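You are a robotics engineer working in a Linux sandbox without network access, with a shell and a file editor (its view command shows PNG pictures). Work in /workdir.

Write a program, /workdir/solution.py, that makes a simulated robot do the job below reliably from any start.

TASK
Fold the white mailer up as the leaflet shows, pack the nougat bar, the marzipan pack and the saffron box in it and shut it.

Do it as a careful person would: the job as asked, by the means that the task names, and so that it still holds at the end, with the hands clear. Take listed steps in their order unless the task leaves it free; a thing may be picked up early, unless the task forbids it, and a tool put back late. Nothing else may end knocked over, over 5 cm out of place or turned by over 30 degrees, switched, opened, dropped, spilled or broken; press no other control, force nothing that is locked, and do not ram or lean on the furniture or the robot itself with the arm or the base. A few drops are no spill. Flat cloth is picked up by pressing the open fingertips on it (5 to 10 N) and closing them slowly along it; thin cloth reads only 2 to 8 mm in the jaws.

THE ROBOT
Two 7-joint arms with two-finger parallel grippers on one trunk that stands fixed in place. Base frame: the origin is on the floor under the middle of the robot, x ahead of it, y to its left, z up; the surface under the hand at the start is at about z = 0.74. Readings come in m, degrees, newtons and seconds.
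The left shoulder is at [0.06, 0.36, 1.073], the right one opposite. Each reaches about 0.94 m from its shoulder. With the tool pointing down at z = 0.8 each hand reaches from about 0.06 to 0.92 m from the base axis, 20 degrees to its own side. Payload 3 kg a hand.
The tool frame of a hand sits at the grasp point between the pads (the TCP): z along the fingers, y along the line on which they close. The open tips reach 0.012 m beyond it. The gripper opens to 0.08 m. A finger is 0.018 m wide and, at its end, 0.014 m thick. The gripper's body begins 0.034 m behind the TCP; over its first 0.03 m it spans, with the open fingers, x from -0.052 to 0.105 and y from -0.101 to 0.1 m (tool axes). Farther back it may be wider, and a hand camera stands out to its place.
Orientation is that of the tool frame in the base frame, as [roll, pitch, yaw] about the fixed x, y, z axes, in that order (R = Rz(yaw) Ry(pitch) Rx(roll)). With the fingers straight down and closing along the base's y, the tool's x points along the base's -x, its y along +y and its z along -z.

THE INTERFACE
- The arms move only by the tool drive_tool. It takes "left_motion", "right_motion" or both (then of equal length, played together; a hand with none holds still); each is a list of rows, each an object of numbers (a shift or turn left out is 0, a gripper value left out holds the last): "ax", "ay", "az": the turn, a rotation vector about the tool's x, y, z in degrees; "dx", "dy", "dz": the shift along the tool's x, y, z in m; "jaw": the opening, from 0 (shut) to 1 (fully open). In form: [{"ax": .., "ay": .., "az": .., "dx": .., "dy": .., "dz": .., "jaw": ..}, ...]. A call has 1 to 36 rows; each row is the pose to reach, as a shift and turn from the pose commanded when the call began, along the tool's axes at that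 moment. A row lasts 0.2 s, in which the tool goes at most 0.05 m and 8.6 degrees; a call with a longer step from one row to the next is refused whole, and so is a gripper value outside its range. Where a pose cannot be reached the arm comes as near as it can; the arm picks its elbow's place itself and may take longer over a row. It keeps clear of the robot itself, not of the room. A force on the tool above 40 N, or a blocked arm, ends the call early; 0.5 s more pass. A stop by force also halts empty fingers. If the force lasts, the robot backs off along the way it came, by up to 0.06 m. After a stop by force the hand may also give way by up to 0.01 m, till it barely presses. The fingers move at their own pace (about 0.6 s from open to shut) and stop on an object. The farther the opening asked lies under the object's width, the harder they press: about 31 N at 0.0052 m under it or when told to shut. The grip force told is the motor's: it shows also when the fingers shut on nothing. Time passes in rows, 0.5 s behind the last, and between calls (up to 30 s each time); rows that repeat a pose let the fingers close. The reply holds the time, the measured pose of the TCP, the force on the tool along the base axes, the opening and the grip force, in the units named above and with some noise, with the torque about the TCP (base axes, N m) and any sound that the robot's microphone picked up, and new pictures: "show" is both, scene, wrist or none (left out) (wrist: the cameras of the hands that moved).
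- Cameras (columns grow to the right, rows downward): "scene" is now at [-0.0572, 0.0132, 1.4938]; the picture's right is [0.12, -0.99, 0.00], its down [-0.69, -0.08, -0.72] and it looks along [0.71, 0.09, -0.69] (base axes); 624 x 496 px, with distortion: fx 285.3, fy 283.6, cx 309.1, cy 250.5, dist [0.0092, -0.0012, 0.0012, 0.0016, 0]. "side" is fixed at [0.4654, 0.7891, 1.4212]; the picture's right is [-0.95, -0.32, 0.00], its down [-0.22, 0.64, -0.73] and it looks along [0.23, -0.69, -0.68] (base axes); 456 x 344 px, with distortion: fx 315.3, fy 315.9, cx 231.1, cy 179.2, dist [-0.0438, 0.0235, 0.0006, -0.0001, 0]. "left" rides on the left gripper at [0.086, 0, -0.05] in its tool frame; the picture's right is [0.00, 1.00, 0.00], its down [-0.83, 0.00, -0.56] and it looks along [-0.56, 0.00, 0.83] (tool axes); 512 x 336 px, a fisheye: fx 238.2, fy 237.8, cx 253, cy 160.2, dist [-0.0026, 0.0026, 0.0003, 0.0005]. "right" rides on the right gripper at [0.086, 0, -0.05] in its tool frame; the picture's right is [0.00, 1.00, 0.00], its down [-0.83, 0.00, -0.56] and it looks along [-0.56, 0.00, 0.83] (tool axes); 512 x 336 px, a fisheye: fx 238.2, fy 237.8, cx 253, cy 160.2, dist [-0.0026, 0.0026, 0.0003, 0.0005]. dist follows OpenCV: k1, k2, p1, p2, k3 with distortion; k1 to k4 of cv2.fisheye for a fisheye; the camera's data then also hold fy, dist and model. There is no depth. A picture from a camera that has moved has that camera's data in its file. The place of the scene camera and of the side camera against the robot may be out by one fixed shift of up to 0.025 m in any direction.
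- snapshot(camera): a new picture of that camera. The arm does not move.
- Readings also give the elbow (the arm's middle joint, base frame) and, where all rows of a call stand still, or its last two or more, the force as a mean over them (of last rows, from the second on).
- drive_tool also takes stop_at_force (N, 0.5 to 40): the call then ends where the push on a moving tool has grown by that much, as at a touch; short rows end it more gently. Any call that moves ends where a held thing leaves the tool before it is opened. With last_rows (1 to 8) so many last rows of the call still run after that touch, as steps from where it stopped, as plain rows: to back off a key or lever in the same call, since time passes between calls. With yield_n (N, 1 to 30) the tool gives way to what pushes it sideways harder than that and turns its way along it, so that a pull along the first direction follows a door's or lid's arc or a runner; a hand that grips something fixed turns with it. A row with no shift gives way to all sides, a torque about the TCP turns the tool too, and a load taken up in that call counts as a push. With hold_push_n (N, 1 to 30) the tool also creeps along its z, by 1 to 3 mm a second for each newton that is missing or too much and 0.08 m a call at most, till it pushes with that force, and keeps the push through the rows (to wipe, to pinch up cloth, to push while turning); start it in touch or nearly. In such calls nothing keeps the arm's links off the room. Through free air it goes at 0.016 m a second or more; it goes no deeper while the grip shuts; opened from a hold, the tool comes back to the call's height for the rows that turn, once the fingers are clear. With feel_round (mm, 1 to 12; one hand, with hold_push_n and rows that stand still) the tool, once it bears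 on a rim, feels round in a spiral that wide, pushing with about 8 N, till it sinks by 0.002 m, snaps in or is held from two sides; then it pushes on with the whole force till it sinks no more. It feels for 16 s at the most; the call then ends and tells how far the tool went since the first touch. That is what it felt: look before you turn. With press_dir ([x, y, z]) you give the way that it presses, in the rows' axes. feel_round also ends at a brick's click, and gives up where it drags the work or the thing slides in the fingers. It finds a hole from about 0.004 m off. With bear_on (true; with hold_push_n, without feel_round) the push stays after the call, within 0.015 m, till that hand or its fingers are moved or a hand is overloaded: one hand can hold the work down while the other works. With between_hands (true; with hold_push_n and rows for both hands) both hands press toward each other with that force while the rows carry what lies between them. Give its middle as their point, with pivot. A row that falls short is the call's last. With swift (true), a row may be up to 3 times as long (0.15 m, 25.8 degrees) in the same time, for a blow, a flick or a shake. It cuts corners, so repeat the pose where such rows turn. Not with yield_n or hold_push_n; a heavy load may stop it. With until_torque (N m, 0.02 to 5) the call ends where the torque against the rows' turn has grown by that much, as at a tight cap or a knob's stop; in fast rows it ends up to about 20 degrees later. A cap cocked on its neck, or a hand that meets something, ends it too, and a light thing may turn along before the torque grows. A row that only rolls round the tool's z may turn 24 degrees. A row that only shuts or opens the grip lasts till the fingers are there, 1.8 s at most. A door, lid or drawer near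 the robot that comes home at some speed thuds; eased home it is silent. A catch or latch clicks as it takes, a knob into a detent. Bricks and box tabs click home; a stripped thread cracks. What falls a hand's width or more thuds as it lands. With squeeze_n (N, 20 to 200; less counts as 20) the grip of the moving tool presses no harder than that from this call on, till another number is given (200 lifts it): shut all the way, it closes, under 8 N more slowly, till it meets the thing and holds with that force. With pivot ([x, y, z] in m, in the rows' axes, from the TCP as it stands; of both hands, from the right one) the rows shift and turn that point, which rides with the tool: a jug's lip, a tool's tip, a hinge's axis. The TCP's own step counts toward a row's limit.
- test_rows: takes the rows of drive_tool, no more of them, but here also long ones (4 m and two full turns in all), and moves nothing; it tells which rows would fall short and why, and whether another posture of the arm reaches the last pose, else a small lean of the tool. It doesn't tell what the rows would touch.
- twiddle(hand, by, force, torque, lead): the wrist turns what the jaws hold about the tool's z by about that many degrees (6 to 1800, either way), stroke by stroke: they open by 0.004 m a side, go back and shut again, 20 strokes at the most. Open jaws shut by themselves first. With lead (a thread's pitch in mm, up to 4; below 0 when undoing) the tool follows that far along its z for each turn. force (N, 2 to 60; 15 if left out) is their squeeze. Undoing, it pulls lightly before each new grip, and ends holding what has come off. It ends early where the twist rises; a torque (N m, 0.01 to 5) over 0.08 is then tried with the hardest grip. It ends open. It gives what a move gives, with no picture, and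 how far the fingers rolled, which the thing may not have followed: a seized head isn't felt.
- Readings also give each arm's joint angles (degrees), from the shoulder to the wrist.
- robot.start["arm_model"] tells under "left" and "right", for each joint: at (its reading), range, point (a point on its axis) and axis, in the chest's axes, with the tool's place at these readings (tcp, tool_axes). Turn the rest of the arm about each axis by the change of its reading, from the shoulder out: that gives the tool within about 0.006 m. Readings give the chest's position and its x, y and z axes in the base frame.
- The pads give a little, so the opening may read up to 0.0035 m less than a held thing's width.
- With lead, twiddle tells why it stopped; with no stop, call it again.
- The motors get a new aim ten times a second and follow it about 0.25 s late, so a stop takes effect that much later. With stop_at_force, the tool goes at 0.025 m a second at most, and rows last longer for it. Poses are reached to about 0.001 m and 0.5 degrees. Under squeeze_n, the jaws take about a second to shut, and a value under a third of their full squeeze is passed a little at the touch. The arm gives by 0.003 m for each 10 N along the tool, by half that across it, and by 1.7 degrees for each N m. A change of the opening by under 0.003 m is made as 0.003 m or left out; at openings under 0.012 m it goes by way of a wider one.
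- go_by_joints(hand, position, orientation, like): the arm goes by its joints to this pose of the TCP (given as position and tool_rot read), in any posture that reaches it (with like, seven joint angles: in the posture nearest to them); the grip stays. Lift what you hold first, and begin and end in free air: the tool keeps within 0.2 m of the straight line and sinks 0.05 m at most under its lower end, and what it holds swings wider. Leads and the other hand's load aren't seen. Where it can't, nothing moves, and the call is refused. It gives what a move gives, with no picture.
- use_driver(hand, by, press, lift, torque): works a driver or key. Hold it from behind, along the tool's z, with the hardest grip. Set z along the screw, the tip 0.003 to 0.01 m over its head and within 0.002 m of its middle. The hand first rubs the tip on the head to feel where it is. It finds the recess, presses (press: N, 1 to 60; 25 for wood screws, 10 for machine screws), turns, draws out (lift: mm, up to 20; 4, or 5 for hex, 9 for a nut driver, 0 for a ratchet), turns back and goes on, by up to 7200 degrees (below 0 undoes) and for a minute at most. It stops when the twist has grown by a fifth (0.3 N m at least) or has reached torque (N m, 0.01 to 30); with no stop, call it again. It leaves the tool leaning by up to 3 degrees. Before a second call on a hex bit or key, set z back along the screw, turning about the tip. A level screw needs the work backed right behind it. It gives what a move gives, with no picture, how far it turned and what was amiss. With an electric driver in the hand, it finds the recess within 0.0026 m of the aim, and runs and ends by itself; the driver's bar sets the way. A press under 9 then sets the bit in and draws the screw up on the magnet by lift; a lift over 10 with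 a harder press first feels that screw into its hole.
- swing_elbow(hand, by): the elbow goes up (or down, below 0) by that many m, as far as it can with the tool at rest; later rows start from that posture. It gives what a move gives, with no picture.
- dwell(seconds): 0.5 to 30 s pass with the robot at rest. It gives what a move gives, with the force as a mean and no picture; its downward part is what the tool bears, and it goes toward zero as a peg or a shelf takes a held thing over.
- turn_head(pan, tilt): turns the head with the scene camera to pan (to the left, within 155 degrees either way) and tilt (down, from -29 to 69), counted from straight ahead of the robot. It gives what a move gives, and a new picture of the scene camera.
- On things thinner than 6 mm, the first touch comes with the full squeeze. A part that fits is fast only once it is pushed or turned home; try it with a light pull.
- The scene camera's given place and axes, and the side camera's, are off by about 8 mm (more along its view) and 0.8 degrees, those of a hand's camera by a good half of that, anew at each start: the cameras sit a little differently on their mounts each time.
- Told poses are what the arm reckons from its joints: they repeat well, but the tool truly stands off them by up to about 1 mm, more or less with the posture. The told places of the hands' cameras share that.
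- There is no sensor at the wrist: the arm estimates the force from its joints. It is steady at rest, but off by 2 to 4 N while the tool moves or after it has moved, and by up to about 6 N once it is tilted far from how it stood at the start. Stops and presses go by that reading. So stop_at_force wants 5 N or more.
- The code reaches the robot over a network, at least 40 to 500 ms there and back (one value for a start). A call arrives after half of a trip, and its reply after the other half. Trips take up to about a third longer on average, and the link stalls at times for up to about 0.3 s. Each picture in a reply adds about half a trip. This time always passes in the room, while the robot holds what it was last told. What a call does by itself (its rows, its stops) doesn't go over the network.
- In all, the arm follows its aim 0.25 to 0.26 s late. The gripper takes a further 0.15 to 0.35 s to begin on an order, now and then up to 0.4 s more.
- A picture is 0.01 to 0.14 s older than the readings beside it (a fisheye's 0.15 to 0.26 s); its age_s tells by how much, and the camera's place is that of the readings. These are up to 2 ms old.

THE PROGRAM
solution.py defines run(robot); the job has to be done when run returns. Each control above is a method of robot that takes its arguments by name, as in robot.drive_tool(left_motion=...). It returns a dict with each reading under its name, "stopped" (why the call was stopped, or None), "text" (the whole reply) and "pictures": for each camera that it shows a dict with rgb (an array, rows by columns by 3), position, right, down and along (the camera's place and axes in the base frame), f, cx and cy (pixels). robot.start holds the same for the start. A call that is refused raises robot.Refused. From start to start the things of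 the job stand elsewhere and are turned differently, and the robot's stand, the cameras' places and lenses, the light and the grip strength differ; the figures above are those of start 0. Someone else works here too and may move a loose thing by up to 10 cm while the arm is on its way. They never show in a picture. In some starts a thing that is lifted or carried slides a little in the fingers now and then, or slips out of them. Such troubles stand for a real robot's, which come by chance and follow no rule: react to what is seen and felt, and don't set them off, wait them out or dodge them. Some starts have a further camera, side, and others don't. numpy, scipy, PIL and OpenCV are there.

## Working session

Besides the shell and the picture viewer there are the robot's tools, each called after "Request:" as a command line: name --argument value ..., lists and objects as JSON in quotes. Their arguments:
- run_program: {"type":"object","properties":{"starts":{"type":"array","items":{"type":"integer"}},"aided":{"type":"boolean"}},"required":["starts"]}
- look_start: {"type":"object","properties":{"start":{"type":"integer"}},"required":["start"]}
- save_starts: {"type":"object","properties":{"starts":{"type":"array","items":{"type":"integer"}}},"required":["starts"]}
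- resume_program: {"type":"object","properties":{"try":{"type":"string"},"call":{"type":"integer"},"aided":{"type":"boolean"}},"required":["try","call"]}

Start 0 reads:
clock: 0.0
left_position: [0.4577, 0.2476, 0.9833]
left_tool_rot: [-180.0, 0.0, -180.0]
left_ft_force: [0.0, 0.0, 0.0]
left_ft_torque: [0.0, 0.0, 0.0]
left_grip_width: 0.08
left_finger_force: 0.1
left_joint angles: [7.7, -16.0, 8.3, 150.2, 3.1, 45.8, 13.4]
left_elbow: [0.0502, 0.3489, 1.3991]
right_position: [0.6226, -0.2924, 1.0818]
right_tool_rot: [-180.0, 0.0, 180.0]
right_ft_force: [0.0, 0.0, 0.0]
right_ft_torque: [0.0, 0.0, 0.0]
right_grip_width: 0.08
right_finger_force: 0.0
right_joint angles: [4.7, 2.8, 2.3, 113.5, -0.1, 63.7, 7.0]
right_elbow: [0.1571, -0.3489, 1.385]
chest position: [0.0, 0.0001, 1.0729]
chest axes: [[1.0, -0.0002, 0.0], [0.0002, 1.0, 0.0], [0.0, 0.0, 1.0]]
head pan, tilt: [7.0, 44.0]
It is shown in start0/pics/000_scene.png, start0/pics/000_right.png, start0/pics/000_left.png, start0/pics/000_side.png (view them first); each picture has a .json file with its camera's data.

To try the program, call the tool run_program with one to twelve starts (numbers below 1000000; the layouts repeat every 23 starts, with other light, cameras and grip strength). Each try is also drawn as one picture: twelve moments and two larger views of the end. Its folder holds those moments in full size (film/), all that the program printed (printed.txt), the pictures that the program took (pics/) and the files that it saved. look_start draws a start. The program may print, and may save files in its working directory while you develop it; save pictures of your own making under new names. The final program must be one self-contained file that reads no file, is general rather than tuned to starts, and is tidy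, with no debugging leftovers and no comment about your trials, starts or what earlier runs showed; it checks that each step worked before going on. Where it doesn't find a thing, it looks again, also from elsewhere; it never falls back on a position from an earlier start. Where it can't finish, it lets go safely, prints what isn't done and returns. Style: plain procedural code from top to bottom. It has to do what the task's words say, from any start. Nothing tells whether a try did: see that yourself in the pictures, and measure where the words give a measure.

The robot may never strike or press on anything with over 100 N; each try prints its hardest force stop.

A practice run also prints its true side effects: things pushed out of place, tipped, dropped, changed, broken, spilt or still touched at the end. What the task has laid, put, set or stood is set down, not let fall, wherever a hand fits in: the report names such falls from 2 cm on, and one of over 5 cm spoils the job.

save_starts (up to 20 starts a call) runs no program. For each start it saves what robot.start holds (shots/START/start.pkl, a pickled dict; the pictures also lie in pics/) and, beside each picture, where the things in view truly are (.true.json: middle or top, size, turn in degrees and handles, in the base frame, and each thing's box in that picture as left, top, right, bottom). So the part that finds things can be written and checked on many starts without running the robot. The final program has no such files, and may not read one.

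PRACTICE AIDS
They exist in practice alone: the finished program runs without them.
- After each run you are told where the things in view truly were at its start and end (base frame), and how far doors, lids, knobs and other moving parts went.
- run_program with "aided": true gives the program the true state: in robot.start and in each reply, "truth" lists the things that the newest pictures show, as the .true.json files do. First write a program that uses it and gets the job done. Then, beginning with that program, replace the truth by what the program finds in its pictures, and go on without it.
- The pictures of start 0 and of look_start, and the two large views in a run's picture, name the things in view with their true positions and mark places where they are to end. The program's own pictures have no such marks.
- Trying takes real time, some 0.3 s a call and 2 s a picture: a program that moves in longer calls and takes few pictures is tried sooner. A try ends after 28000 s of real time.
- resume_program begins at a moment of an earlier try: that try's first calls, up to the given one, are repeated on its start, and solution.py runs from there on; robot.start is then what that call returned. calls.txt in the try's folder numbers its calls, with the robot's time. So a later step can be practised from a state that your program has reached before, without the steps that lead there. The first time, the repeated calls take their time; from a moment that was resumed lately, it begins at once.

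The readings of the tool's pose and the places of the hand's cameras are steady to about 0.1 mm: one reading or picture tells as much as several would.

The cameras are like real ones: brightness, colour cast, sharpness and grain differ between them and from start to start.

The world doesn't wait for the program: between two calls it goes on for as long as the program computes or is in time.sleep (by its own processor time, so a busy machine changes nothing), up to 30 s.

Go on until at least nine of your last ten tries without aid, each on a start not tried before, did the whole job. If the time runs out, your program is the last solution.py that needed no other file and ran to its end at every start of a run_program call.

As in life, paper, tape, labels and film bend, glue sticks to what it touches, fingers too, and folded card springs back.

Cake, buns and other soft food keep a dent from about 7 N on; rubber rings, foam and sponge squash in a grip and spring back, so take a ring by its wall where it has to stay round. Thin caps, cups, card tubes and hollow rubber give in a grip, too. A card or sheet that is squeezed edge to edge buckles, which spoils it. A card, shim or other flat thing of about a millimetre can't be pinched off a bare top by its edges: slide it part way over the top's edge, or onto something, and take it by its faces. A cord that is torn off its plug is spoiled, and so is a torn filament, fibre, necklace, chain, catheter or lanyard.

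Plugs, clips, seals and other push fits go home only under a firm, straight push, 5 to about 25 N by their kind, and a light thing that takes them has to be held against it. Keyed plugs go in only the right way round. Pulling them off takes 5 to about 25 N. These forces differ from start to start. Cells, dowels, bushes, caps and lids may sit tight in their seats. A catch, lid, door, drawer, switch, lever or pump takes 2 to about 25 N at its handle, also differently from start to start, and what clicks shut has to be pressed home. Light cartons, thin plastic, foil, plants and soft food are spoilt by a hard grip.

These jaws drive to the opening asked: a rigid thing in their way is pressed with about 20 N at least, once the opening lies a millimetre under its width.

```bash
cd /workdir; ls -laR . | head -50; cat start0/pics/*.json; nproc; free -g; python3 -c "import cv2, scipy, numpy; print(cv2.__version__, scipy.__version__, numpy.__version__)"
```

```text
.:
total 16
drwxr-xr-x  4 agent agent 4096 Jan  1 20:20 .
drwxr-xr-x 22 root  root  4096 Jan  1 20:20 ..
drwxr-xr-x  2 agent agent 4096 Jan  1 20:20 pics
drwxr-xr-x  3 agent agent 4096 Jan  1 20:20 start0

./pics:
total 8
drwxr-xr-x 2 agent agent 4096 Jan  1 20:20 .
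drwxr-xr-x 4 agent agent 4096 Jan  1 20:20 ..

./start0:
total 12
drwxr-xr-x 3 agent agent 4096 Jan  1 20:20 .
drwxr-xr-x 4 agent agent 4096 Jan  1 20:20 ..
drwxr-xr-x 2 agent agent 4096 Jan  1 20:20 pics

./start0/pics:
total 1160
drwxr-xr-x 2 agent agent   4096 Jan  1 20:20 .
drwxr-xr-x 3 agent agent   4096 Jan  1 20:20 ..
-rw-r--r-- 1 agent agent    269 Jan  1  1970 000_left.json
-rw-r--r-- 1 agent agent 248657 Jan  1  1970 000_left.png
-rw-r--r-- 1 agent agent    271 Jan  1  1970 000_right.json
-rw-r--r-- 1 agent agent 267146 Jan  1  1970 000_right.png
-rw-r--r-- 1 agent agent    277 Jan  1  1970 000_scene.json
-rw-r--r-- 1 agent agent 391751 Jan  1  1970 000_scene.png
-rw-r--r-- 1 agent agent    277 Jan  1  1970 000_side.json
-rw-r--r-- 1 agent agent 248441 Jan  1  1970 000_side.png
{"position": [0.3718, 0.2468, 1.0328], "right": [-0.0, 1.0, 0.0005], "down": [0.8277, -0.0002, 0.5612], "along": [0.5612, 0.0004, -0.8277], "f": 238.2, "cx": 253.0, "cy": 160.2, "fy": 237.8, "dist": [-0.0026, 0.0026, 0.0003, 0.0005], "model": "fisheye", "age_s": 0.219}{"position": [0.5356, -0.293, 1.1324], "right": [0.0001, 1.0, -0.0005], "down": [0.8268, 0.0002, 0.5625], "along": [0.5625, -0.0005, -0.8268], "f": 238.2, "cx": 253.0, "cy": 160.2, "fy": 237.8, "dist": [-0.0026, 0.0026, 0.0003, 0.0005], "model": "fisheye", "age_s": 0.19}{"position": [-0.0572, 0.0132, 1.4938], "right": [0.1221, -0.9925, 0.0], "down": [-0.6897, -0.0848, -0.7191], "along": [0.7137, 0.0878, -0.6949], "f": 285.3, "cx": 309.1, "cy": 250.5, "fy": 283.6, "dist": [0.0092, -0.0012, 0.0012, 0.0016, 0], "model": "radial", "age_s": 0.026}{"position": [0.4654, 0.7891, 1.4212], "right": [-0.9476, -0.3196, 0.0], "down": [-0.2172, 0.6441, -0.7334], "along": [0.2344, -0.695, -0.6798], "f": 315.3, "cx": 231.1, "cy": 179.2, "fy":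 315.9, "dist": [-0.0438, 0.0235, 0.0006, -0.0001, 0], "model": "radial", "age_s": 0.037}2
               total        used        free      shared  buff/cache   available
Mem:               3           0           3           0           0           3
Swap:              0           0           0
4.12.0 1.16.1 2.3.5
```

View /workdir/start0/pics/000_scene.png

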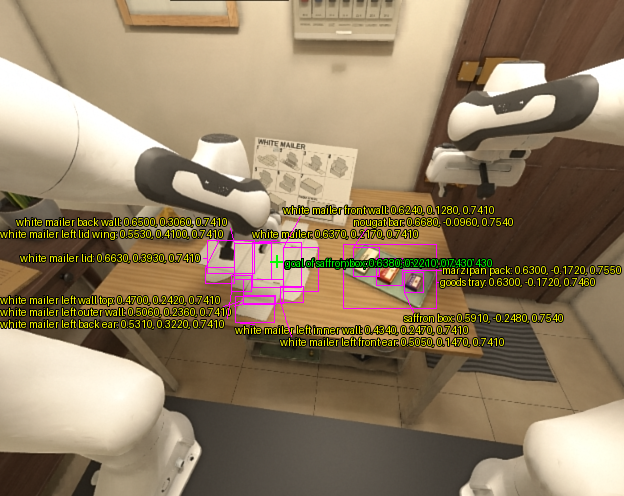

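View /workdir/start0/pics/000_right.png

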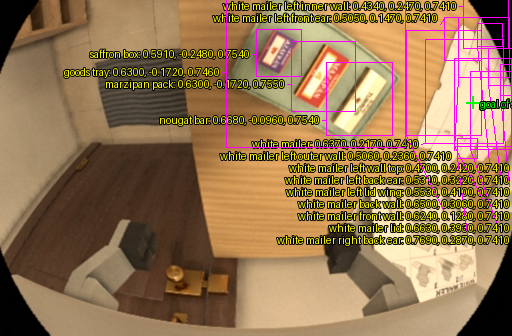

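View /workdir/start0/pics/000_left.png

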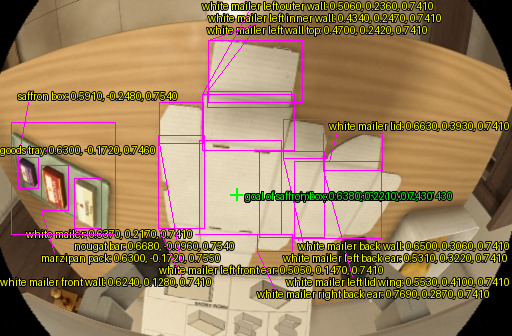

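View /workdir/start0/pics/000_side.png

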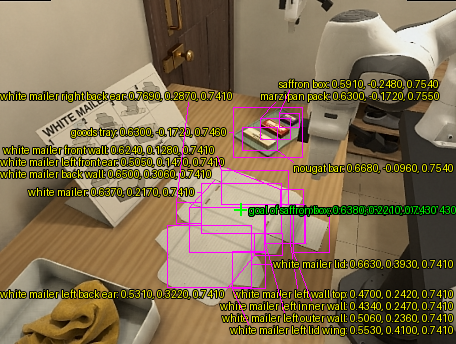

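Request:
save_starts --starts '[0,1,2,3,4,5,6,7,8,9,10,11]'

```text
shots/0: start.pkl, pics/000_scene.true.json, pics/000_right.true.json, pics/000_left.true.json, pics/000_side.true.json
shots/1: start.pkl, pics/000_scene.true.json, pics/000_right.true.json, pics/000_left.true.json, pics/000_side.true.json
shots/2: start.pkl, pics/000_scene.true.json, pics/000_right.true.json, pics/000_left.true.json, pics/000_side.true.json
shots/3: start.pkl, pics/000_scene.true.json, pics/000_right.true.json, pics/000_left.true.json, pics/000_side.true.json
shots/4: start.pkl, pics/000_scene.true.json, pics/000_right.true.json, pics/000_left.true.json, pics/000_side.true.json
shots/5: start.pkl, pics/000_scene.true.json, pics/000_right.true.json, pics/000_left.true.json, pics/000_side.true.json
shots/6: start.pkl, pics/000_scene.true.json, pics/000_right.true.json, pics/000_left.true.json, pics/000_side.true.json
shots/7: start.pkl, pics/000_scene.true.json, pics/000_right.true.json, pics/000_left.true.json, pics/000_side.true.json
shots/8: start.pkl, pics/000_scene.true.json, pics/000_right.true.json, pics/000_left.true.json, pics/000_side.true.json
shots/9: start.pkl, pics/000_scene.true.json, pics/000_right.true.json, pics/000_left.true.json, pics/000_side.true.json
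shots/10: start.pkl, pics/000_scene.true.json, pics/000_right.true.json, pics/000_left.true.json, pics/000_side.true.json
shots/11: start.pkl, pics/000_scene.true.json, pics/000_right.true.json, pics/000_left.true.json, pics/000_side.true.json
```

```bash
cd /workdir; ls shots/0 shots/0/pics; cat shots/0/pics/000_left.true.json; echo; python3 -c "
import pickle
d=pickle.load(open('shots/0/start.pkl','rb'))
for k,v in d.items():
    if k=='pictures':
        for c,p in v.items():
            print(c,{kk:(vv if kk!='rgb' else vv.shape) for kk,vv in p.items()})
    else: print(k,repr(v))
"
```

```text
shots/0:
pics
start.pkl

shots/0/pics:
000_left.json
000_left.png
000_left.true.json
000_right.json
000_right.png
000_right.true.json
000_scene.json
000_scene.png
000_scene.true.json
000_side.json
000_side.png
000_side.true.json
{"time_s": 0.0, "things": [{"name": "white mailer", "centre": [0.637, 0.217, 0.741], "size": [0.196, 0.113, 0.003], "yaw": -9.0, "tilt": 0, "foot_top_z": [0.74, 0.743], "box": [199, 140, 281, 234]}, {"name": "nougat bar", "centre": [0.668, -0.096, 0.754], "size": [0.12, 0.045, 0.017], "yaw": -27.0, "tilt": 0, "foot_top_z": [0.746, 0.763], "box": [74, 178, 101, 228]}, {"name": "white mailer inside", "top": [0.638, 0.221, 0.743], "size": [0.152, 0.086], "yaw": -9.0}, {"name": "marzipan pack", "centre": [0.63, -0.172, 0.755], "size": [0.1, 0.05, 0.018], "yaw": -27.0, "tilt": 0, "foot_top_z": [0.746, 0.764], "box": [41, 165, 68, 210]}, {"name": "saffron box", "centre": [0.591, -0.248, 0.754], "size": [0.06, 0.042, 0.017], "yaw": -27.0, "tilt": 0, "foot_top_z": [0.746, 0.763], "box": [18, 157, 38, 188]}, {"name": "white mailer left wall top", "centre": [0.47, 0.242, 0.741], "moves": "turns", "axis": [0.15, 0.99, 0.0], "pivot": [0.474, 0.241, 0.741], "now":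 0.0, "shut_open": [90.0, 0.0], "box": [207, 91, 291, 107]}, {"name": "white mailer left inner wall", "centre": [0.434, 0.247, 0.741], "handles": [[0.409, 0.251, 0.741]], "moves": "turns", "axis": [0.15, 0.99, 0.0], "pivot": [0.467, 0.242, 0.741], "now": 0.0, "shut_open": [90.0, 0.0], "box": [208, 40, 302, 102]}, {"name": "white mailer left outer wall", "centre": [0.506, 0.236, 0.741], "moves": "turns", "axis": [0.15, 0.99, 0.0], "pivot": [0.54, 0.231, 0.741], "now": -0.0, "shut_open": [90.0, 0.0], "box": [202, 94, 294, 150]}, {"name": "white mailer left back ear", "centre": [0.531, 0.322, 0.741], "handles": [[0.512, 0.321, 0.741]], "moves": "turns", "axis": [0.15, 0.99, 0.0], "pivot": [0.557, 0.321, 0.741], "now": 0.0, "shut_open": [90.0, 0.0], "box": [283, 119, 327, 158]}, {"name": "white mailer left front ear", "centre": [0.505, 0.147, 0.741], "handles": [[0.487, 0.154, 0.741]], "moves": "turns", "axis": [0.15, 0.99, 0.0], "pivot": [0.53, 0.141, 0.741], "now": -0.0, "shut_open": [90.0, 0.0], "box": [159, 102, 203, 143]}, {"name": "white mailer left lid wing", "centre": [0.553, 0.41, 0.741], "handles": [[0.53, 0.424, 0.741]], "moves": "turns", "axis": [0.15, 0.99, 0.0], "pivot": [0.577, 0.405, 0.741], "now": 0.0, "shut_open": [90.0, 0.0], "box": [323, 133, 382, 170]}, {"name": "white mailer back wall", "centre": [0.65, 0.306, 0.741], "moves": "turns", "axis": [0.99, -0.15, 0.0], "pivot": [0.645, 0.273, 0.741], "now": -0.0, "shut_open": [90.0, 0.0], "box": [259, 151, 324, 237]}, {"name": "white mailer front wall", "centre": [0.624, 0.128, 0.741], "moves": "turns", "axis": [-0.99, 0.15, 0.0], "pivot": [0.629, 0.161, 0.741], "now": 0.0, "shut_open": [90.0, 0.0], "box": [158, 135, 204, 228]}, {"name": "white mailer lid", "centre": [0.663, 0.393, 0.741], "moves": "turns", "axis":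 [0.99, -0.15, 0.0], "pivot": [0.655, 0.339, 0.741], "now": -0.0, "shut_open": [90.0, 0.0], "box": [294, 161, 381, 238]}, {"name": "goods tray", "centre": [0.63, -0.172, 0.746], "size": [0.17, 0.27, 0.012], "yaw": -27.0, "tilt": 0, "foot_top_z": [0.74, 0.752], "box": [11, 122, 115, 234]}, {"name": "white mailer right back ear", "centre": [0.769, 0.287, 0.741], "handles": [[0.787, 0.28, 0.741]], "moves": "turns", "axis": [-0.15, -0.99, 0.0], "pivot": [0.744, 0.293, 0.741], "now": 0.0, "shut_open": [90.0, 0.0], "box": [257, 234, 292, 251]}]}
stopped None
text 'clock: 0.0\nleft_position: [0.4577, 0.2476, 0.9833]\nleft_tool_rot: [-180.0, 0.0, -180.0]\nleft_ft_force: [0.0, 0.0, 0.0]\nleft_ft_torque: [0.0, 0.0, 0.0]\nleft_grip_width: 0.08\nleft_finger_force: 0.1\nleft_joint angles: [7.7, -16.0, 8.3, 150.2, 3.1, 45.8, 13.4]\nleft_elbow: [0.0502, 0.3489, 1.3991]\nright_position: [0.6226, -0.2924, 1.0818]\nright_tool_rot: [-180.0, 0.0, 180.0]\nright_ft_force: [0.0, 0.0, 0.0]\nright_ft_torque: [0.0, 0.0, 0.0]\nright_grip_width: 0.08\nright_finger_force: 0.0\nright_joint angles: [4.7, 2.8, 2.3, 113.5, -0.1, 63.7, 7.0]\nright_elbow: [0.1571, -0.3489, 1.385]\nchest position: [0.0, 0.0001, 1.0729]\nchest axes: [[1.0, -0.0002, 0.0], [0.0002, 1.0, 0.0], [0.0, 0.0, 1.0]]\nhead pan, tilt: [7.0, 44.0]'
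clock 0.0
left_position [0.4577, 0.2476, 0.9833]
left_tool_rot [-180.0, 0.0, -180.0]
left_ft_force [0.0, 0.0, 0.0]
left_ft_torque [0.0, 0.0, 0.0]
left_grip_width 0.08
left_finger_force 0.1
left_joint angles [7.7, -16.0, 8.3, 150.2, 3.1, 45.8, 13.4]
left_elbow [0.0502, 0.3489, 1.3991]
right_position [0.6226, -0.2924, 1.0818]
right_tool_rot [-180.0, 0.0, 180.0]
right_ft_force [0.0, 0.0, 0.0]
right_ft_torque [0.0, 0.0, 0.0]
right_grip_width 0.08
right_finger_force 0.0
right_joint angles [4.7, 2.8, 2.3, 113.5, -0.1, 63.7, 7.0]
right_elbow [0.1571, -0.3489, 1.385]
chest position [0.0, 0.0001, 1.0729]
chest axes [[1.0, -0.0002, 0.0], [0.0002, 1.0, 0.0], [0.0, 0.0, 1.0]]
head pan, tilt [7.0, 44.0]
scene {'position': array([-0.0572,  0.0132,  1.4938]), 'right': array([ 0.1221, -0.9925,  0.    ]), 'down': array([-0.6897, -0.0848, -0.7191]), 'along': array([ 0.7137,  0.0878, -0.6949]), 'f': 285.3, 'cx': 309.1, 'cy': 250.5, 'fy': 283.6, 'dist': array([ 0.0092, -0.0012,  0.0012,  0.0016,  0.    ]), 'model': 'radial', 'age_s': 0.026, 'rgb': (496, 624, 3)}
right {'position': array([ 0.5356, -0.293 ,  1.1324]), 'right': array([ 1.e-04,  1.e+00, -5.e-04]), 'down': array([8.268e-01, 2.000e-04, 5.625e-01]), 'along': array([ 5.625e-01, -5.000e-04, -8.268e-01]), 'f': 238.2, 'cx': 253.0, 'cy': 160.2, 'fy': 237.8, 'dist': array([-0.0026,  0.0026,  0.0003,  0.0005]), 'model': 'fisheye', 'age_s': 0.19, 'rgb': (336, 512, 3)}
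left {'position': array([0.3718, 0.2468, 1.0328]), 'right': array([-0.e+00,  1.e+00,  5.e-04]), 'down': array([ 8.277e-01, -2.000e-04,  5.612e-01]), 'along': array([ 5.612e-01,  4.000e-04, -8.277e-01]), 'f': 238.2, 'cx': 253.0, 'cy': 160.2, 'fy': 237.8, 'dist': array([-0.0026,  0.0026,  0.0003,  0.0005]), 'model': 'fisheye', 'age_s': 0.219, 'rgb': (336, 512, 3)}
side {'position': array([0.4654, 0.7891, 1.4212]), 'right': array([-0.9476, -0.3196,  0.    ]), 'down': array([-0.2172,  0.6441, -0.7334]), 'along': array([ 0.2344, -0.695 , -0.6798]), 'f': 315.3, 'cx': 231.1, 'cy': 179.2, 'fy': 315.9, 'dist': array([-0.0438,  0.0235,  0.0006, -0.0001,  0.    ]), 'model': 'radial', 'age_s': 0.037, 'rgb': (344, 456, 3)}
arm_model {'left': {'at': [7.66, -16.04, 8.26, 150.16, 3.15, 45.81, 13.38], 'range': [[-164.0, 164.0], [-99.0, 99.0], [-164.0, 164.0], [6.0, 174.0], [-164.0, 164.0], [-33.0, 179.0], [-209.0, 119.0]], 'point': [[0.06, 0.36, 0.0], [0.06, 0.36, 0.0], [-0.0265, 0.3716, 0.3037], [0.0497, 0.3494, 0.3263], [0.3722, 0.268, 0.1174], [0.3722, 0.268, 0.1174], [0.4577, 0.2477, 0.0103]], 'axis': [[0.0, 0.0, -1.0], [0.1332, 0.9911, 0.0], [0.2738, -0.0368, -0.9611], [0.2687, 0.9624, 0.0397], [-0.697, 0.1658, 0.6976], [0.2317, 0.9728, 0.0003], [0.0007, -0.0005, 1.0]], 'slides': [False, False, False, False, False, False, False], 'tcp': [0.4576, 0.2477, -0.0897], 'tool_axes': [[-1.0, 0.0003, 0.0007], [0.0003, 1.0, 0.0005], [-0.0007, 0.0005, -1.0]]}, 'right': {'at': [4.66, 2.78, 2.25, 113.5, -0.14, 63.69, 7.01], 'range': [[-164.0, 164.0], [-99.0, 99.0], [-164.0, 164.0], [6.0, 174.0], [-164.0, 164.0], [-33.0, 179.0], [-209.0, 119.0]], 'point': [[0.06, -0.36, 0.0], [0.06, -0.36, 0.0], [0.0753, -0.3588, 0.3156], [0.1571, -0.3488, 0.3116], [0.5351, -0.3028, 0.2156], [0.5351, -0.3028, 0.2156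], [0.6226, -0.2922, 0.1087]], 'axis': [[0.0, 0.0, 1.0], [-0.0812, 0.9967, 0.0], [0.0484, 0.0039, 0.9988], [-0.1203, 0.9927, 0.0019], [0.8901, 0.1087, -0.4427], [-0.1214, 0.9926, -0.0002], [0.0007, -0.0001, -1.0]], 'slides': [False, False, False, False, False, False, False], 'tcp': [0.6226, -0.2922, 0.0087], 'tool_axes': [[-1.0, 0.0007, -0.0007], [0.0007, 1.0, -0.0001], [0.0007, -0.0001, -1.0]]}}
```

Request:
save_starts --starts '[12,13,14,15,16,17,18,19,20,21,22]'

```text
shots/12: start.pkl, pics/000_scene.true.json, pics/000_right.true.json, pics/000_left.true.json, pics/000_side.true.json
shots/13: start.pkl, pics/000_scene.true.json, pics/000_right.true.json, pics/000_left.true.json, pics/000_side.true.json
shots/14: start.pkl, pics/000_scene.true.json, pics/000_right.true.json, pics/000_left.true.json, pics/000_side.true.json
shots/15: start.pkl, pics/000_scene.true.json, pics/000_right.true.json, pics/000_left.true.json, pics/000_side.true.json
shots/16: start.pkl, pics/000_scene.true.json, pics/000_right.true.json, pics/000_left.true.json, pics/000_side.true.json
shots/17: start.pkl, pics/000_scene.true.json, pics/000_right.true.json, pics/000_left.true.json, pics/000_side.true.json
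shots/18: start.pkl, pics/000_scene.true.json, pics/000_right.true.json, pics/000_left.true.json, pics/000_side.true.json
shots/19: start.pkl, pics/000_scene.true.json, pics/000_right.true.json, pics/000_left.true.json, pics/000_side.true.json
shots/20: start.pkl, pics/000_scene.true.json, pics/000_right.true.json, pics/000_left.true.json, pics/000_side.true.json
shots/21: start.pkl, pics/000_scene.true.json, pics/000_right.true.json, pics/000_left.true.json, pics/000_side.true.json
shots/22: start.pkl, pics/000_scene.true.json, pics/000_right.true.json, pics/000_left.true.json, pics/000_side.true.json
```

```bash
cd /workdir; cat > summ.py <<'E'
import json,glob,pickle
for s in range(23):
    T={}
    for f in glob.glob(f'shots/{s}/pics/*.true.json'):
        for t in json.load(open(f))['things']: T[t['name']]=t
    d=pickle.load(open(f'shots/{s}/start.pkl','rb'))
    print('---',s,list(d['pictures']),d['left_position'],d['right_position'],d['head pan, tilt'], d['chest position'])
    for n,t in T.items():
        if 'size' in t: print('   ',n,t.get('centre',t.get('top')),t['size'],t['yaw'])
    print('   ',[n.replace('white mailer ','') for n,t in T.items() if 'size' not in t])
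E
python3 summ.py
python3 -c "
import cv2,numpy as np
for cam in ['scene','left']:
    ims=[cv2.imread(f'shots/{s}/pics/000_{cam}.png') for s in range(12)]
    h,w=ims[0].shape[:2]
    ims=[cv2.resize(i,(w,h)) for i in ims]
    cv2.imwrite(f'm_{cam}.png',np.vstack([np.hstack(ims[i*3:i*3+3]) for i in range(4)]))
"
```

```text
--- 0 ['scene', 'right', 'left', 'side'] [0.4577, 0.2476, 0.9833] [0.6226, -0.2924, 1.0818] [7.0, 44.0] [0.0, 0.0001, 1.0729]
    white mailer [0.637, 0.217, 0.741] [0.196, 0.113, 0.003] -9.0
    nougat bar [0.668, -0.096, 0.754] [0.12, 0.045, 0.017] -27.0
    white mailer inside [0.638, 0.221, 0.743] [0.152, 0.086] -9.0
    marzipan pack [0.63, -0.172, 0.755] [0.1, 0.05, 0.018] -27.0
    saffron box [0.591, -0.248, 0.754] [0.06, 0.042, 0.017] -27.0
    goods tray [0.63, -0.172, 0.746] [0.17, 0.27, 0.012] -27.0
    ['left wall top', 'left inner wall', 'left outer wall', 'left back ear', 'left front ear', 'left lid wing', 'back wall', 'front wall', 'lid', 'right back ear']
--- 1 ['scene', 'right', 'left', 'side'] [0.4988, 0.1971, 0.9959] [0.5715, -0.3601, 1.0482] [-14.3, 56.3] [0.0002, -0.0001, 1.0729]
    white mailer [0.532, 0.142, 0.741] [0.196, 0.113, 0.003] -85.0
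    nougat bar [0.654, -0.223, 0.754] [0.12, 0.045, 0.017] -86.0
    white mailer inside [0.536, 0.142, 0.743] [0.152, 0.086] -85.0
    marzipan pack [0.57, -0.229, 0.755] [0.1, 0.05, 0.018] -86.0
    saffron box [0.485, -0.235, 0.754] [0.06, 0.042, 0.017] -86.0
    goods tray [0.57, -0.229, 0.746] [0.17, 0.27, 0.012] -86.0
    ['left outer wall', 'front wall', 'left front ear', 'left wall top', 'back wall', 'left back ear', 'left inner wall', 'right front ear', 'right outer wall', 'right back ear']
--- 2 ['scene', 'right', 'left', 'side'] [0.5712, 0.161, 1.0526] [0.4769, -0.2798, 1.0405] [-7.3, 49.7] [0.0, 0.0002, 1.0728]
    white mailer [0.589, 0.194, 0.741] [0.196, 0.113, 0.003] -89.0
    nougat bar [0.673, -0.262, 0.754] [0.12, 0.045, 0.017] -85.0
    white mailer inside [0.593, 0.194, 0.743] [0.152, 0.086] -89.0
    marzipan pack [0.588, -0.269, 0.755] [0.1, 0.05, 0.018] -85.0
    saffron box [0.503, -0.277, 0.754] [0.06, 0.042, 0.017] -85.0
    goods tray [0.588, -0.269, 0.746] [0.17, 0.27, 0.012] -85.0
    ['front wall', 'right outer wall', 'right front ear', 'back wall', 'right wall top', 'right back ear', 'left outer wall', 'left front ear', 'right inner wall', 'left back ear']
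--- 3 ['scene', 'right', 'left', 'side'] [0.5551, 0.3602, 1.0583] [0.5492, -0.1732, 1.0066] [11.9, 49.3] [-0.0, -0.0002, 1.0729]
    white mailer [0.572, 0.283, 0.741] [0.196, 0.113, 0.003] -124.0
    nougat bar [0.518, -0.031, 0.754] [0.12, 0.045, 0.017] 44.0
    white mailer inside [0.575, 0.281, 0.743] [0.152, 0.086] -124.0
    marzipan pack [0.577, -0.092, 0.755] [0.1, 0.05, 0.018] 44.0
    saffron box [0.637, -0.153, 0.754] [0.06, 0.042, 0.017] 44.0
    goods tray [0.577, -0.092, 0.746] [0.17, 0.27, 0.012] 44.0
    ['front wall', 'left front ear', 'left outer wall', 'left wall top', 'back wall', 'left back ear', 'left inner wall', 'right front ear', 'right outer wall', 'right lid wing']
--- 4 ['scene', 'right', 'left', 'side'] [0.6161, 0.2032, 1.0547] [0.5222, -0.211, 0.9774] [0.2, 48.0] [0.0, 0.0001, 1.073]
    white mailer [0.636, 0.171, 0.741] [0.196, 0.113, 0.003] -25.0
    nougat bar [0.652, -0.266, 0.754] [0.12, 0.045, 0.017] -105.0
    white mailer inside [0.638, 0.175, 0.743] [0.152, 0.086] -25.0
    marzipan pack [0.57, -0.244, 0.755] [0.1, 0.05, 0.018] -105.0
    saffron box [0.488, -0.222, 0.754] [0.06, 0.042, 0.017] -105.0
    goods tray [0.57, -0.244, 0.746] [0.17, 0.27, 0.012] -105.0
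    ['back wall', 'left outer wall', 'left back ear', 'front wall', 'left wall top', 'left front ear', 'lid', 'right outer wall', 'right back ear', 'left inner wall']
--- 5 ['scene', 'right', 'left', 'side'] [0.6026, 0.1331, 1.0362] [0.4924, -0.3566, 1.0481] [-7.7, 48.4] [0.0001, -0.0, 1.073]
    white mailer [0.532, 0.056, 0.741] [0.196, 0.113, 0.003] -58.0
    nougat bar [0.739, -0.361, 0.754] [0.12, 0.045, 0.017] -122.0
    white mailer inside [0.535, 0.058, 0.743] [0.152, 0.086] -58.0
    marzipan pack [0.666, -0.316, 0.755] [0.1, 0.05, 0.018] -122.0
    saffron box [0.594, -0.271, 0.754] [0.06, 0.042, 0.017] -122.0
    ['back wall', 'lid', 'left back ear', 'left lid wing', 'left outer wall', 'right back ear', 'right lid wing', 'tuck flap', 'left wall top', 'right outer wall', 'front wall']
--- 6 ['scene', 'right', 'left', 'side'] [0.5141, 0.2852, 1.0311] [0.6135, -0.2777, 0.983] [5.5, 47.6] [-0.0002, -0.0002, 1.0729]
    white mailer [0.555, 0.249, 0.741] [0.196, 0.113, 0.003] -98.0
    nougat bar [0.699, -0.276, 0.754] [0.12, 0.045, 0.017] -156.0
    white mailer inside [0.559, 0.249, 0.743] [0.152, 0.086] -98.0
    marzipan pack [0.664, -0.198, 0.755] [0.1, 0.05, 0.018] -156.0
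    saffron box [0.629, -0.12, 0.754] [0.06, 0.042, 0.017] -156.0
    goods tray [0.664, -0.198, 0.746] [0.17, 0.27, 0.012] -156.0
    ['front wall', 'left front ear', 'left outer wall', 'back wall', 'left wall top', 'right front ear', 'left back ear', 'right outer wall', 'left inner wall', 'right back ear']
--- 7 ['scene', 'right', 'left', 'side'] [0.4931, 0.2099, 1.0146] [0.6096, -0.2013, 1.0297] [-3.1, 45.9] [0.0, -0.0, 1.0731]
    white mailer [0.663, 0.187, 0.741] [0.196, 0.113, 0.003] -13.0
    nougat bar [0.764, -0.192, 0.754] [0.12, 0.045, 0.017] -98.0
    white mailer inside [0.663, 0.191, 0.743] [0.152, 0.086] -13.0
    marzipan pack [0.68, -0.18, 0.755] [0.1, 0.05, 0.018] -98.0
    saffron box [0.596, -0.168, 0.754] [0.06, 0.042, 0.017] -98.0
    goods tray [0.68, -0.18, 0.746] [0.17, 0.27, 0.012] -98.0
    ['left wall top', 'left inner wall', 'left outer wall', 'left front ear', 'left back ear', 'front wall', 'back wall', 'left lid wing', 'lid', 'right front ear']
--- 8 ['scene', 'right', 'left', 'side'] [0.4597, 0.2785, 0.9867] [0.4753, -0.2179, 0.9969] [4.0, 49.8] [-0.0001, -0.0002, 1.0729]
    white mailer [0.541, 0.176, 0.741] [0.196, 0.113, 0.003] 0.0
    nougat bar [0.647, -0.013, 0.754] [0.12, 0.045, 0.017] 1.0
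    white mailer inside [0.542, 0.18, 0.743] [0.152, 0.086] 0.0
    marzipan pack [0.648, -0.098, 0.755] [0.1, 0.05, 0.018] 1.0
    saffron box [0.65, -0.183, 0.754] [0.06, 0.042, 0.017] 1.0
    ['left back ear', 'left lid wing', 'back wall', 'lid', 'left outer wall', 'left wall top', 'left inner wall', 'tuck flap', 'left front ear', 'right back ear', 'front wall']
--- 9 ['scene', 'right', 'left', 'side'] [0.5708, 0.192, 1.0741] [0.6146, -0.3008, 1.0748] [-4.2, 48.9] [0.0, -0.0001, 1.0732]
    white mailer [0.608, 0.164, 0.741] [0.196, 0.113, 0.003] 40.0
    nougat bar [0.639, -0.324, 0.754] [0.12, 0.045, 0.017] -153.0
    white mailer inside [0.605, 0.167, 0.743] [0.152, 0.086] 40.0
    marzipan pack [0.601, -0.248, 0.755] [0.1, 0.05, 0.018] -153.0
    saffron box [0.562, -0.172, 0.754] [0.06, 0.042, 0.017] -153.0
    goods tray [0.601, -0.248, 0.746] [0.17, 0.27, 0.012] -153.0
    ['back wall', 'left back ear', 'left outer wall', 'lid', 'front wall', 'right back ear', 'right outer wall', 'left wall top', 'left lid wing', 'left front ear']
--- 10 ['scene', 'right', 'left', 'side'] [0.5844, 0.3352, 1.0394] [0.5889, -0.2282, 1.0666] [1.3, 44.6] [0.0, 0.0001, 1.0729]
    white mailer [0.677, 0.221, 0.741] [0.196, 0.113, 0.003] -47.0
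    nougat bar [0.84, -0.095, 0.754] [0.12, 0.045, 0.017] -40.0
    white mailer inside [0.68, 0.224, 0.743] [0.152, 0.086] -47.0
    marzipan pack [0.785, -0.16, 0.755] [0.1, 0.05, 0.018] -40.0
    saffron box [0.73, -0.224, 0.754] [0.06, 0.042, 0.017] -40.0
    goods tray [0.785, -0.16, 0.746] [0.17, 0.27, 0.012] -40.0
    ['left outer wall', 'left wall top', 'left inner wall', 'left back ear', 'left front ear', 'back wall', 'left lid wing', 'front wall', 'lid', 'right back ear']
--- 11 ['scene', 'right', 'left', 'side'] [0.5844, 0.1139, 1.0685] [0.3995, -0.3539, 1.0424] [-10.9, 48.9] [0.0001, 0.0002, 1.073]
    white mailer [0.582, -0.038, 0.741] [0.196, 0.113, 0.003] 39.0
    nougat bar [0.558, -0.394, 0.754] [0.12, 0.045, 0.017] 138.0
    white mailer inside [0.58, -0.035, 0.743] [0.152, 0.086] 39.0
    marzipan pack [0.615, -0.331, 0.755] [0.1, 0.05, 0.018] 138.0
    saffron box [0.673, -0.269, 0.754] [0.06, 0.042, 0.017] 138.0
    goods tray [0.615, -0.331, 0.746] [0.17, 0.27, 0.012] 138.0
    ['right back ear', 'right lid wing', 'back wall', 'lid', 'right outer wall', 'left inner wall', 'right wall top', 'right inner wall', 'left wall top', 'tuck flap']
--- 12 ['scene', 'right', 'left', 'side'] [0.5648, 0.3218, 1.0017] [0.5109, -0.2307, 1.0663] [-3.3, 48.9] [-0.0002, -0.0001, 1.0732]
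    white mailer [0.618, 0.204, 0.741] [0.196, 0.113, 0.003] -2.0
    nougat bar [0.508, -0.145, 0.754] [0.12, 0.045, 0.017] 110.0
    white mailer inside [0.618, 0.208, 0.743] [0.152, 0.086] -2.0
    marzipan pack [0.588, -0.116, 0.755] [0.1, 0.05, 0.018] 110.0
    saffron box [0.668, -0.086, 0.754] [0.06, 0.042, 0.017] 110.0
    ['back wall', 'left back ear', 'left lid wing', 'lid', 'left outer wall', 'tuck flap', 'left wall top', 'right back ear', 'right lid wing', 'left inner wall', 'front wall']
--- 13 ['scene', 'right', 'left', 'side'] [0.6356, 0.244, 1.0776] [0.4547, -0.7293, 0.9778] [-9.3, 43.0] [0.0, 0.0, 1.073]
    white mailer [0.683, 0.226, 0.741] [0.196, 0.113, 0.003] 11.0
    nougat bar [0.765, -0.306, 0.754] [0.12, 0.045, 0.017] -151.0
    white mailer inside [0.682, 0.23, 0.743] [0.152, 0.086] 11.0
    marzipan pack [0.725, -0.231, 0.755] [0.1, 0.05, 0.018] -151.0
    saffron box [0.684, -0.157, 0.754] [0.06, 0.042, 0.017] -151.0
    ['back wall', 'left outer wall', 'left back ear', 'front wall', 'left wall top', 'left front ear', 'lid', 'left inner wall', 'left lid wing', 'right back ear', 'right outer wall']
--- 14 ['scene', 'right', 'left', 'side'] [0.613, 0.3334, 1.0217] [0.5577, -0.1205, 1.0759] [-0.1, 51.0] [-0.0001, 0.0, 1.073]
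    white mailer [0.574, 0.238, 0.741] [0.196, 0.113, 0.003] 25.0
    nougat bar [0.481, -0.03, 0.754] [0.12, 0.045, 0.017] -10.0
    white mailer inside [0.573, 0.242, 0.743] [0.152, 0.086] 25.0
    marzipan pack [0.466, -0.114, 0.755] [0.1, 0.05, 0.018] -10.0
    saffron box [0.452, -0.198, 0.754] [0.06, 0.042, 0.017] -10.0
    goods tray [0.466, -0.114, 0.746] [0.17, 0.27, 0.012] -10.0
    ['right back ear', 'back wall', 'right outer wall', 'right lid wing', 'right wall top', 'lid', 'right inner wall', 'right front ear', 'front wall', 'left back ear']
--- 15 ['scene', 'right', 'left', 'side'] [0.4696, 0.2435, 1.0108] [0.6665, -0.2008, 1.0576] [7.5, 49.3] [-0.0001, -0.0, 1.073]
    white mailer [0.531, 0.216, 0.741] [0.196, 0.113, 0.003] -63.0
    nougat bar [0.679, -0.17, 0.754] [0.12, 0.045, 0.017] -121.0
    white mailer inside [0.534, 0.218, 0.743] [0.152, 0.086] -63.0
    marzipan pack [0.606, -0.126, 0.755] [0.1, 0.05, 0.018] -121.0
    saffron box [0.534, -0.082, 0.754] [0.06, 0.042, 0.017] -121.0
    goods tray [0.606, -0.126, 0.746] [0.17, 0.27, 0.012] -121.0
    ['front wall', 'left front ear', 'left outer wall', 'left wall top', 'back wall', 'left back ear', 'left inner wall', 'right front ear', 'right outer wall', 'right back ear']
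--- 16 ['scene', 'right', 'left', 'side'] [0.481, 0.0641, 1.03] [0.4576, -0.3522, 1.0305] [-3.8, 53.9] [0.0, -0.0001, 1.073]
    white mailer [0.499, 0.045, 0.741] [0.196, 0.113, 0.003] -124.0
    nougat bar [0.481, -0.235, 0.754] [0.12, 0.045, 0.017] 59.0
    white mailer inside [0.502, 0.043, 0.743] [0.152, 0.086] -124.0
    marzipan pack [0.554, -0.278, 0.755] [0.1, 0.05, 0.018] 59.0
    saffron box [0.627, -0.322, 0.754] [0.06, 0.042, 0.017] 59.0
    goods tray [0.554, -0.278, 0.746] [0.17, 0.27, 0.012] 59.0
    ['front wall', 'back wall', 'left outer wall', 'left front ear', 'right outer wall', 'right front ear', 'left back ear', 'left wall top', 'right back ear', 'right wall top']
--- 17 ['scene', 'right', 'left', 'side'] [0.5437, 0.2857, 0.9745] [0.567, -0.1913, 0.9807] [9.7, 48.6] [0.0002, 0.0001, 1.073]
    white mailer [0.501, 0.309, 0.741] [0.196, 0.113, 0.003] -67.0
    nougat bar [0.732, -0.16, 0.754] [0.12, 0.045, 0.017] -103.0
    white mailer inside [0.505, 0.311, 0.743] [0.152, 0.086] -67.0
    marzipan pack [0.649, -0.14, 0.755] [0.1, 0.05, 0.018] -103.0
    saffron box [0.566, -0.121, 0.754] [0.06, 0.042, 0.017] -103.0
    goods tray [0.649, -0.14, 0.746] [0.17, 0.27, 0.012] -103.0
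    ['back wall', 'right outer wall', 'right back ear', 'front wall', 'right wall top', 'right front ear', 'lid', 'right lid wing', 'left back ear', 'right inner wall']
--- 18 ['scene', 'right', 'left', 'side'] [0.5756, 0.2453, 1.052] [0.6289, -0.2481, 1.0783] [5.2, 49.9] [0.0002, 0.0001, 1.0729]
    white mailer [0.581, 0.266, 0.741] [0.196, 0.113, 0.003] -57.0
    nougat bar [0.676, -0.208, 0.754] [0.12, 0.045, 0.017] -78.0
    white mailer inside [0.584, 0.268, 0.743] [0.152, 0.086] -57.0
    marzipan pack [0.593, -0.225, 0.755] [0.1, 0.05, 0.018] -78.0
    saffron box [0.51, -0.243, 0.754] [0.06, 0.042, 0.017] -78.0
    goods tray [0.593, -0.225, 0.746] [0.17, 0.27, 0.012] -78.0
    ['front wall', 'back wall', 'right outer wall', 'right front ear', 'left outer wall', 'right back ear', 'left front ear', 'right wall top', 'left back ear', 'left wall top']
--- 19 ['scene', 'right', 'left', 'side'] [0.5904, 0.1222, 0.9865] [0.4323, -0.3611, 1.026] [-12.2, 47.2] [-0.0001, 0.0001, 1.0729]
    white mailer [0.616, 0.035, 0.741] [0.196, 0.113, 0.003] 9.0
    nougat bar [0.686, -0.278, 0.754] [0.12, 0.045, 0.017] 9.0
    white mailer inside [0.616, 0.039, 0.743] [0.152, 0.086] 9.0
    marzipan pack [0.699, -0.362, 0.755] [0.1, 0.05, 0.018] 9.0
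    saffron box [0.711, -0.446, 0.754] [0.06, 0.042, 0.017] 9.0
    ['back wall', 'lid', 'left back ear', 'right back ear', 'left lid wing', 'left outer wall', 'right lid wing', 'right outer wall', 'tuck flap', 'front wall', 'left wall top']
--- 20 ['scene', 'right', 'left', 'side'] [0.598, 0.1917, 0.9859] [0.4258, -0.3203, 1.0004] [-9.3, 49.7] [-0.0, 0.0002, 1.0729]
    white mailer [0.598, 0.124, 0.741] [0.196, 0.113, 0.003] -61.0
    nougat bar [0.583, -0.415, 0.754] [0.12, 0.045, 0.017] -159.0
    white mailer inside [0.601, 0.126, 0.743] [0.152, 0.086] -61.0
    marzipan pack [0.552, -0.336, 0.755] [0.1, 0.05, 0.018] -159.0
    saffron box [0.521, -0.256, 0.754] [0.06, 0.042, 0.017] -159.0
    goods tray [0.552, -0.336, 0.746] [0.17, 0.27, 0.012] -159.0
    ['left outer wall', 'back wall', 'left back ear', 'left wall top', 'front wall', 'left front ear', 'left inner wall', 'left lid wing', 'lid', 'right back ear']
--- 21 ['scene', 'right', 'left', 'side'] [0.5161, 0.3272, 1.0659] [0.623, -0.1569, 0.9841] [1.3, 48.9] [-0.0001, 0.0003, 1.0729]
    white mailer [0.521, 0.239, 0.741] [0.196, 0.113, 0.003] -86.0
    nougat bar [0.411, -0.093, 0.754] [0.12, 0.045, 0.017] 49.0
    white mailer inside [0.525, 0.239, 0.743] [0.152, 0.086] -86.0
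    marzipan pack [0.476, -0.148, 0.755] [0.1, 0.05, 0.018] 49.0
    saffron box [0.54, -0.203, 0.754] [0.06, 0.042, 0.017] 49.0
    goods tray [0.476, -0.148, 0.746] [0.17, 0.27, 0.012] 49.0
    ['right inner wall', 'left outer wall', 'left wall top', 'left back ear', 'left front ear', 'right wall top', 'left inner wall', 'back wall', 'front wall', 'right outer wall']
--- 22 ['scene', 'right', 'left', 'side'] [0.575, 0.3747, 1.0114] [0.5424, -0.165, 0.9802] [-3.0, 42.1] [-0.0001, 0.0, 1.073]
    white mailer [0.562, 0.257, 0.741] [0.196, 0.113, 0.003] -79.0
    nougat bar [0.735, -0.126, 0.754] [0.12, 0.045, 0.017] -104.0
    white mailer inside [0.566, 0.257, 0.743] [0.152, 0.086] -79.0
    marzipan pack [0.652, -0.106, 0.755] [0.1, 0.05, 0.018] -104.0
    saffron box [0.57, -0.085, 0.754] [0.06, 0.042, 0.017] -104.0
    goods tray [0.652, -0.106, 0.746] [0.17, 0.27, 0.012] -104.0
    ['left outer wall', 'left back ear', 'left wall top', 'left inner wall', 'left front ear', 'back wall', 'left lid wing', 'front wall', 'lid', 'right inner wall']
```

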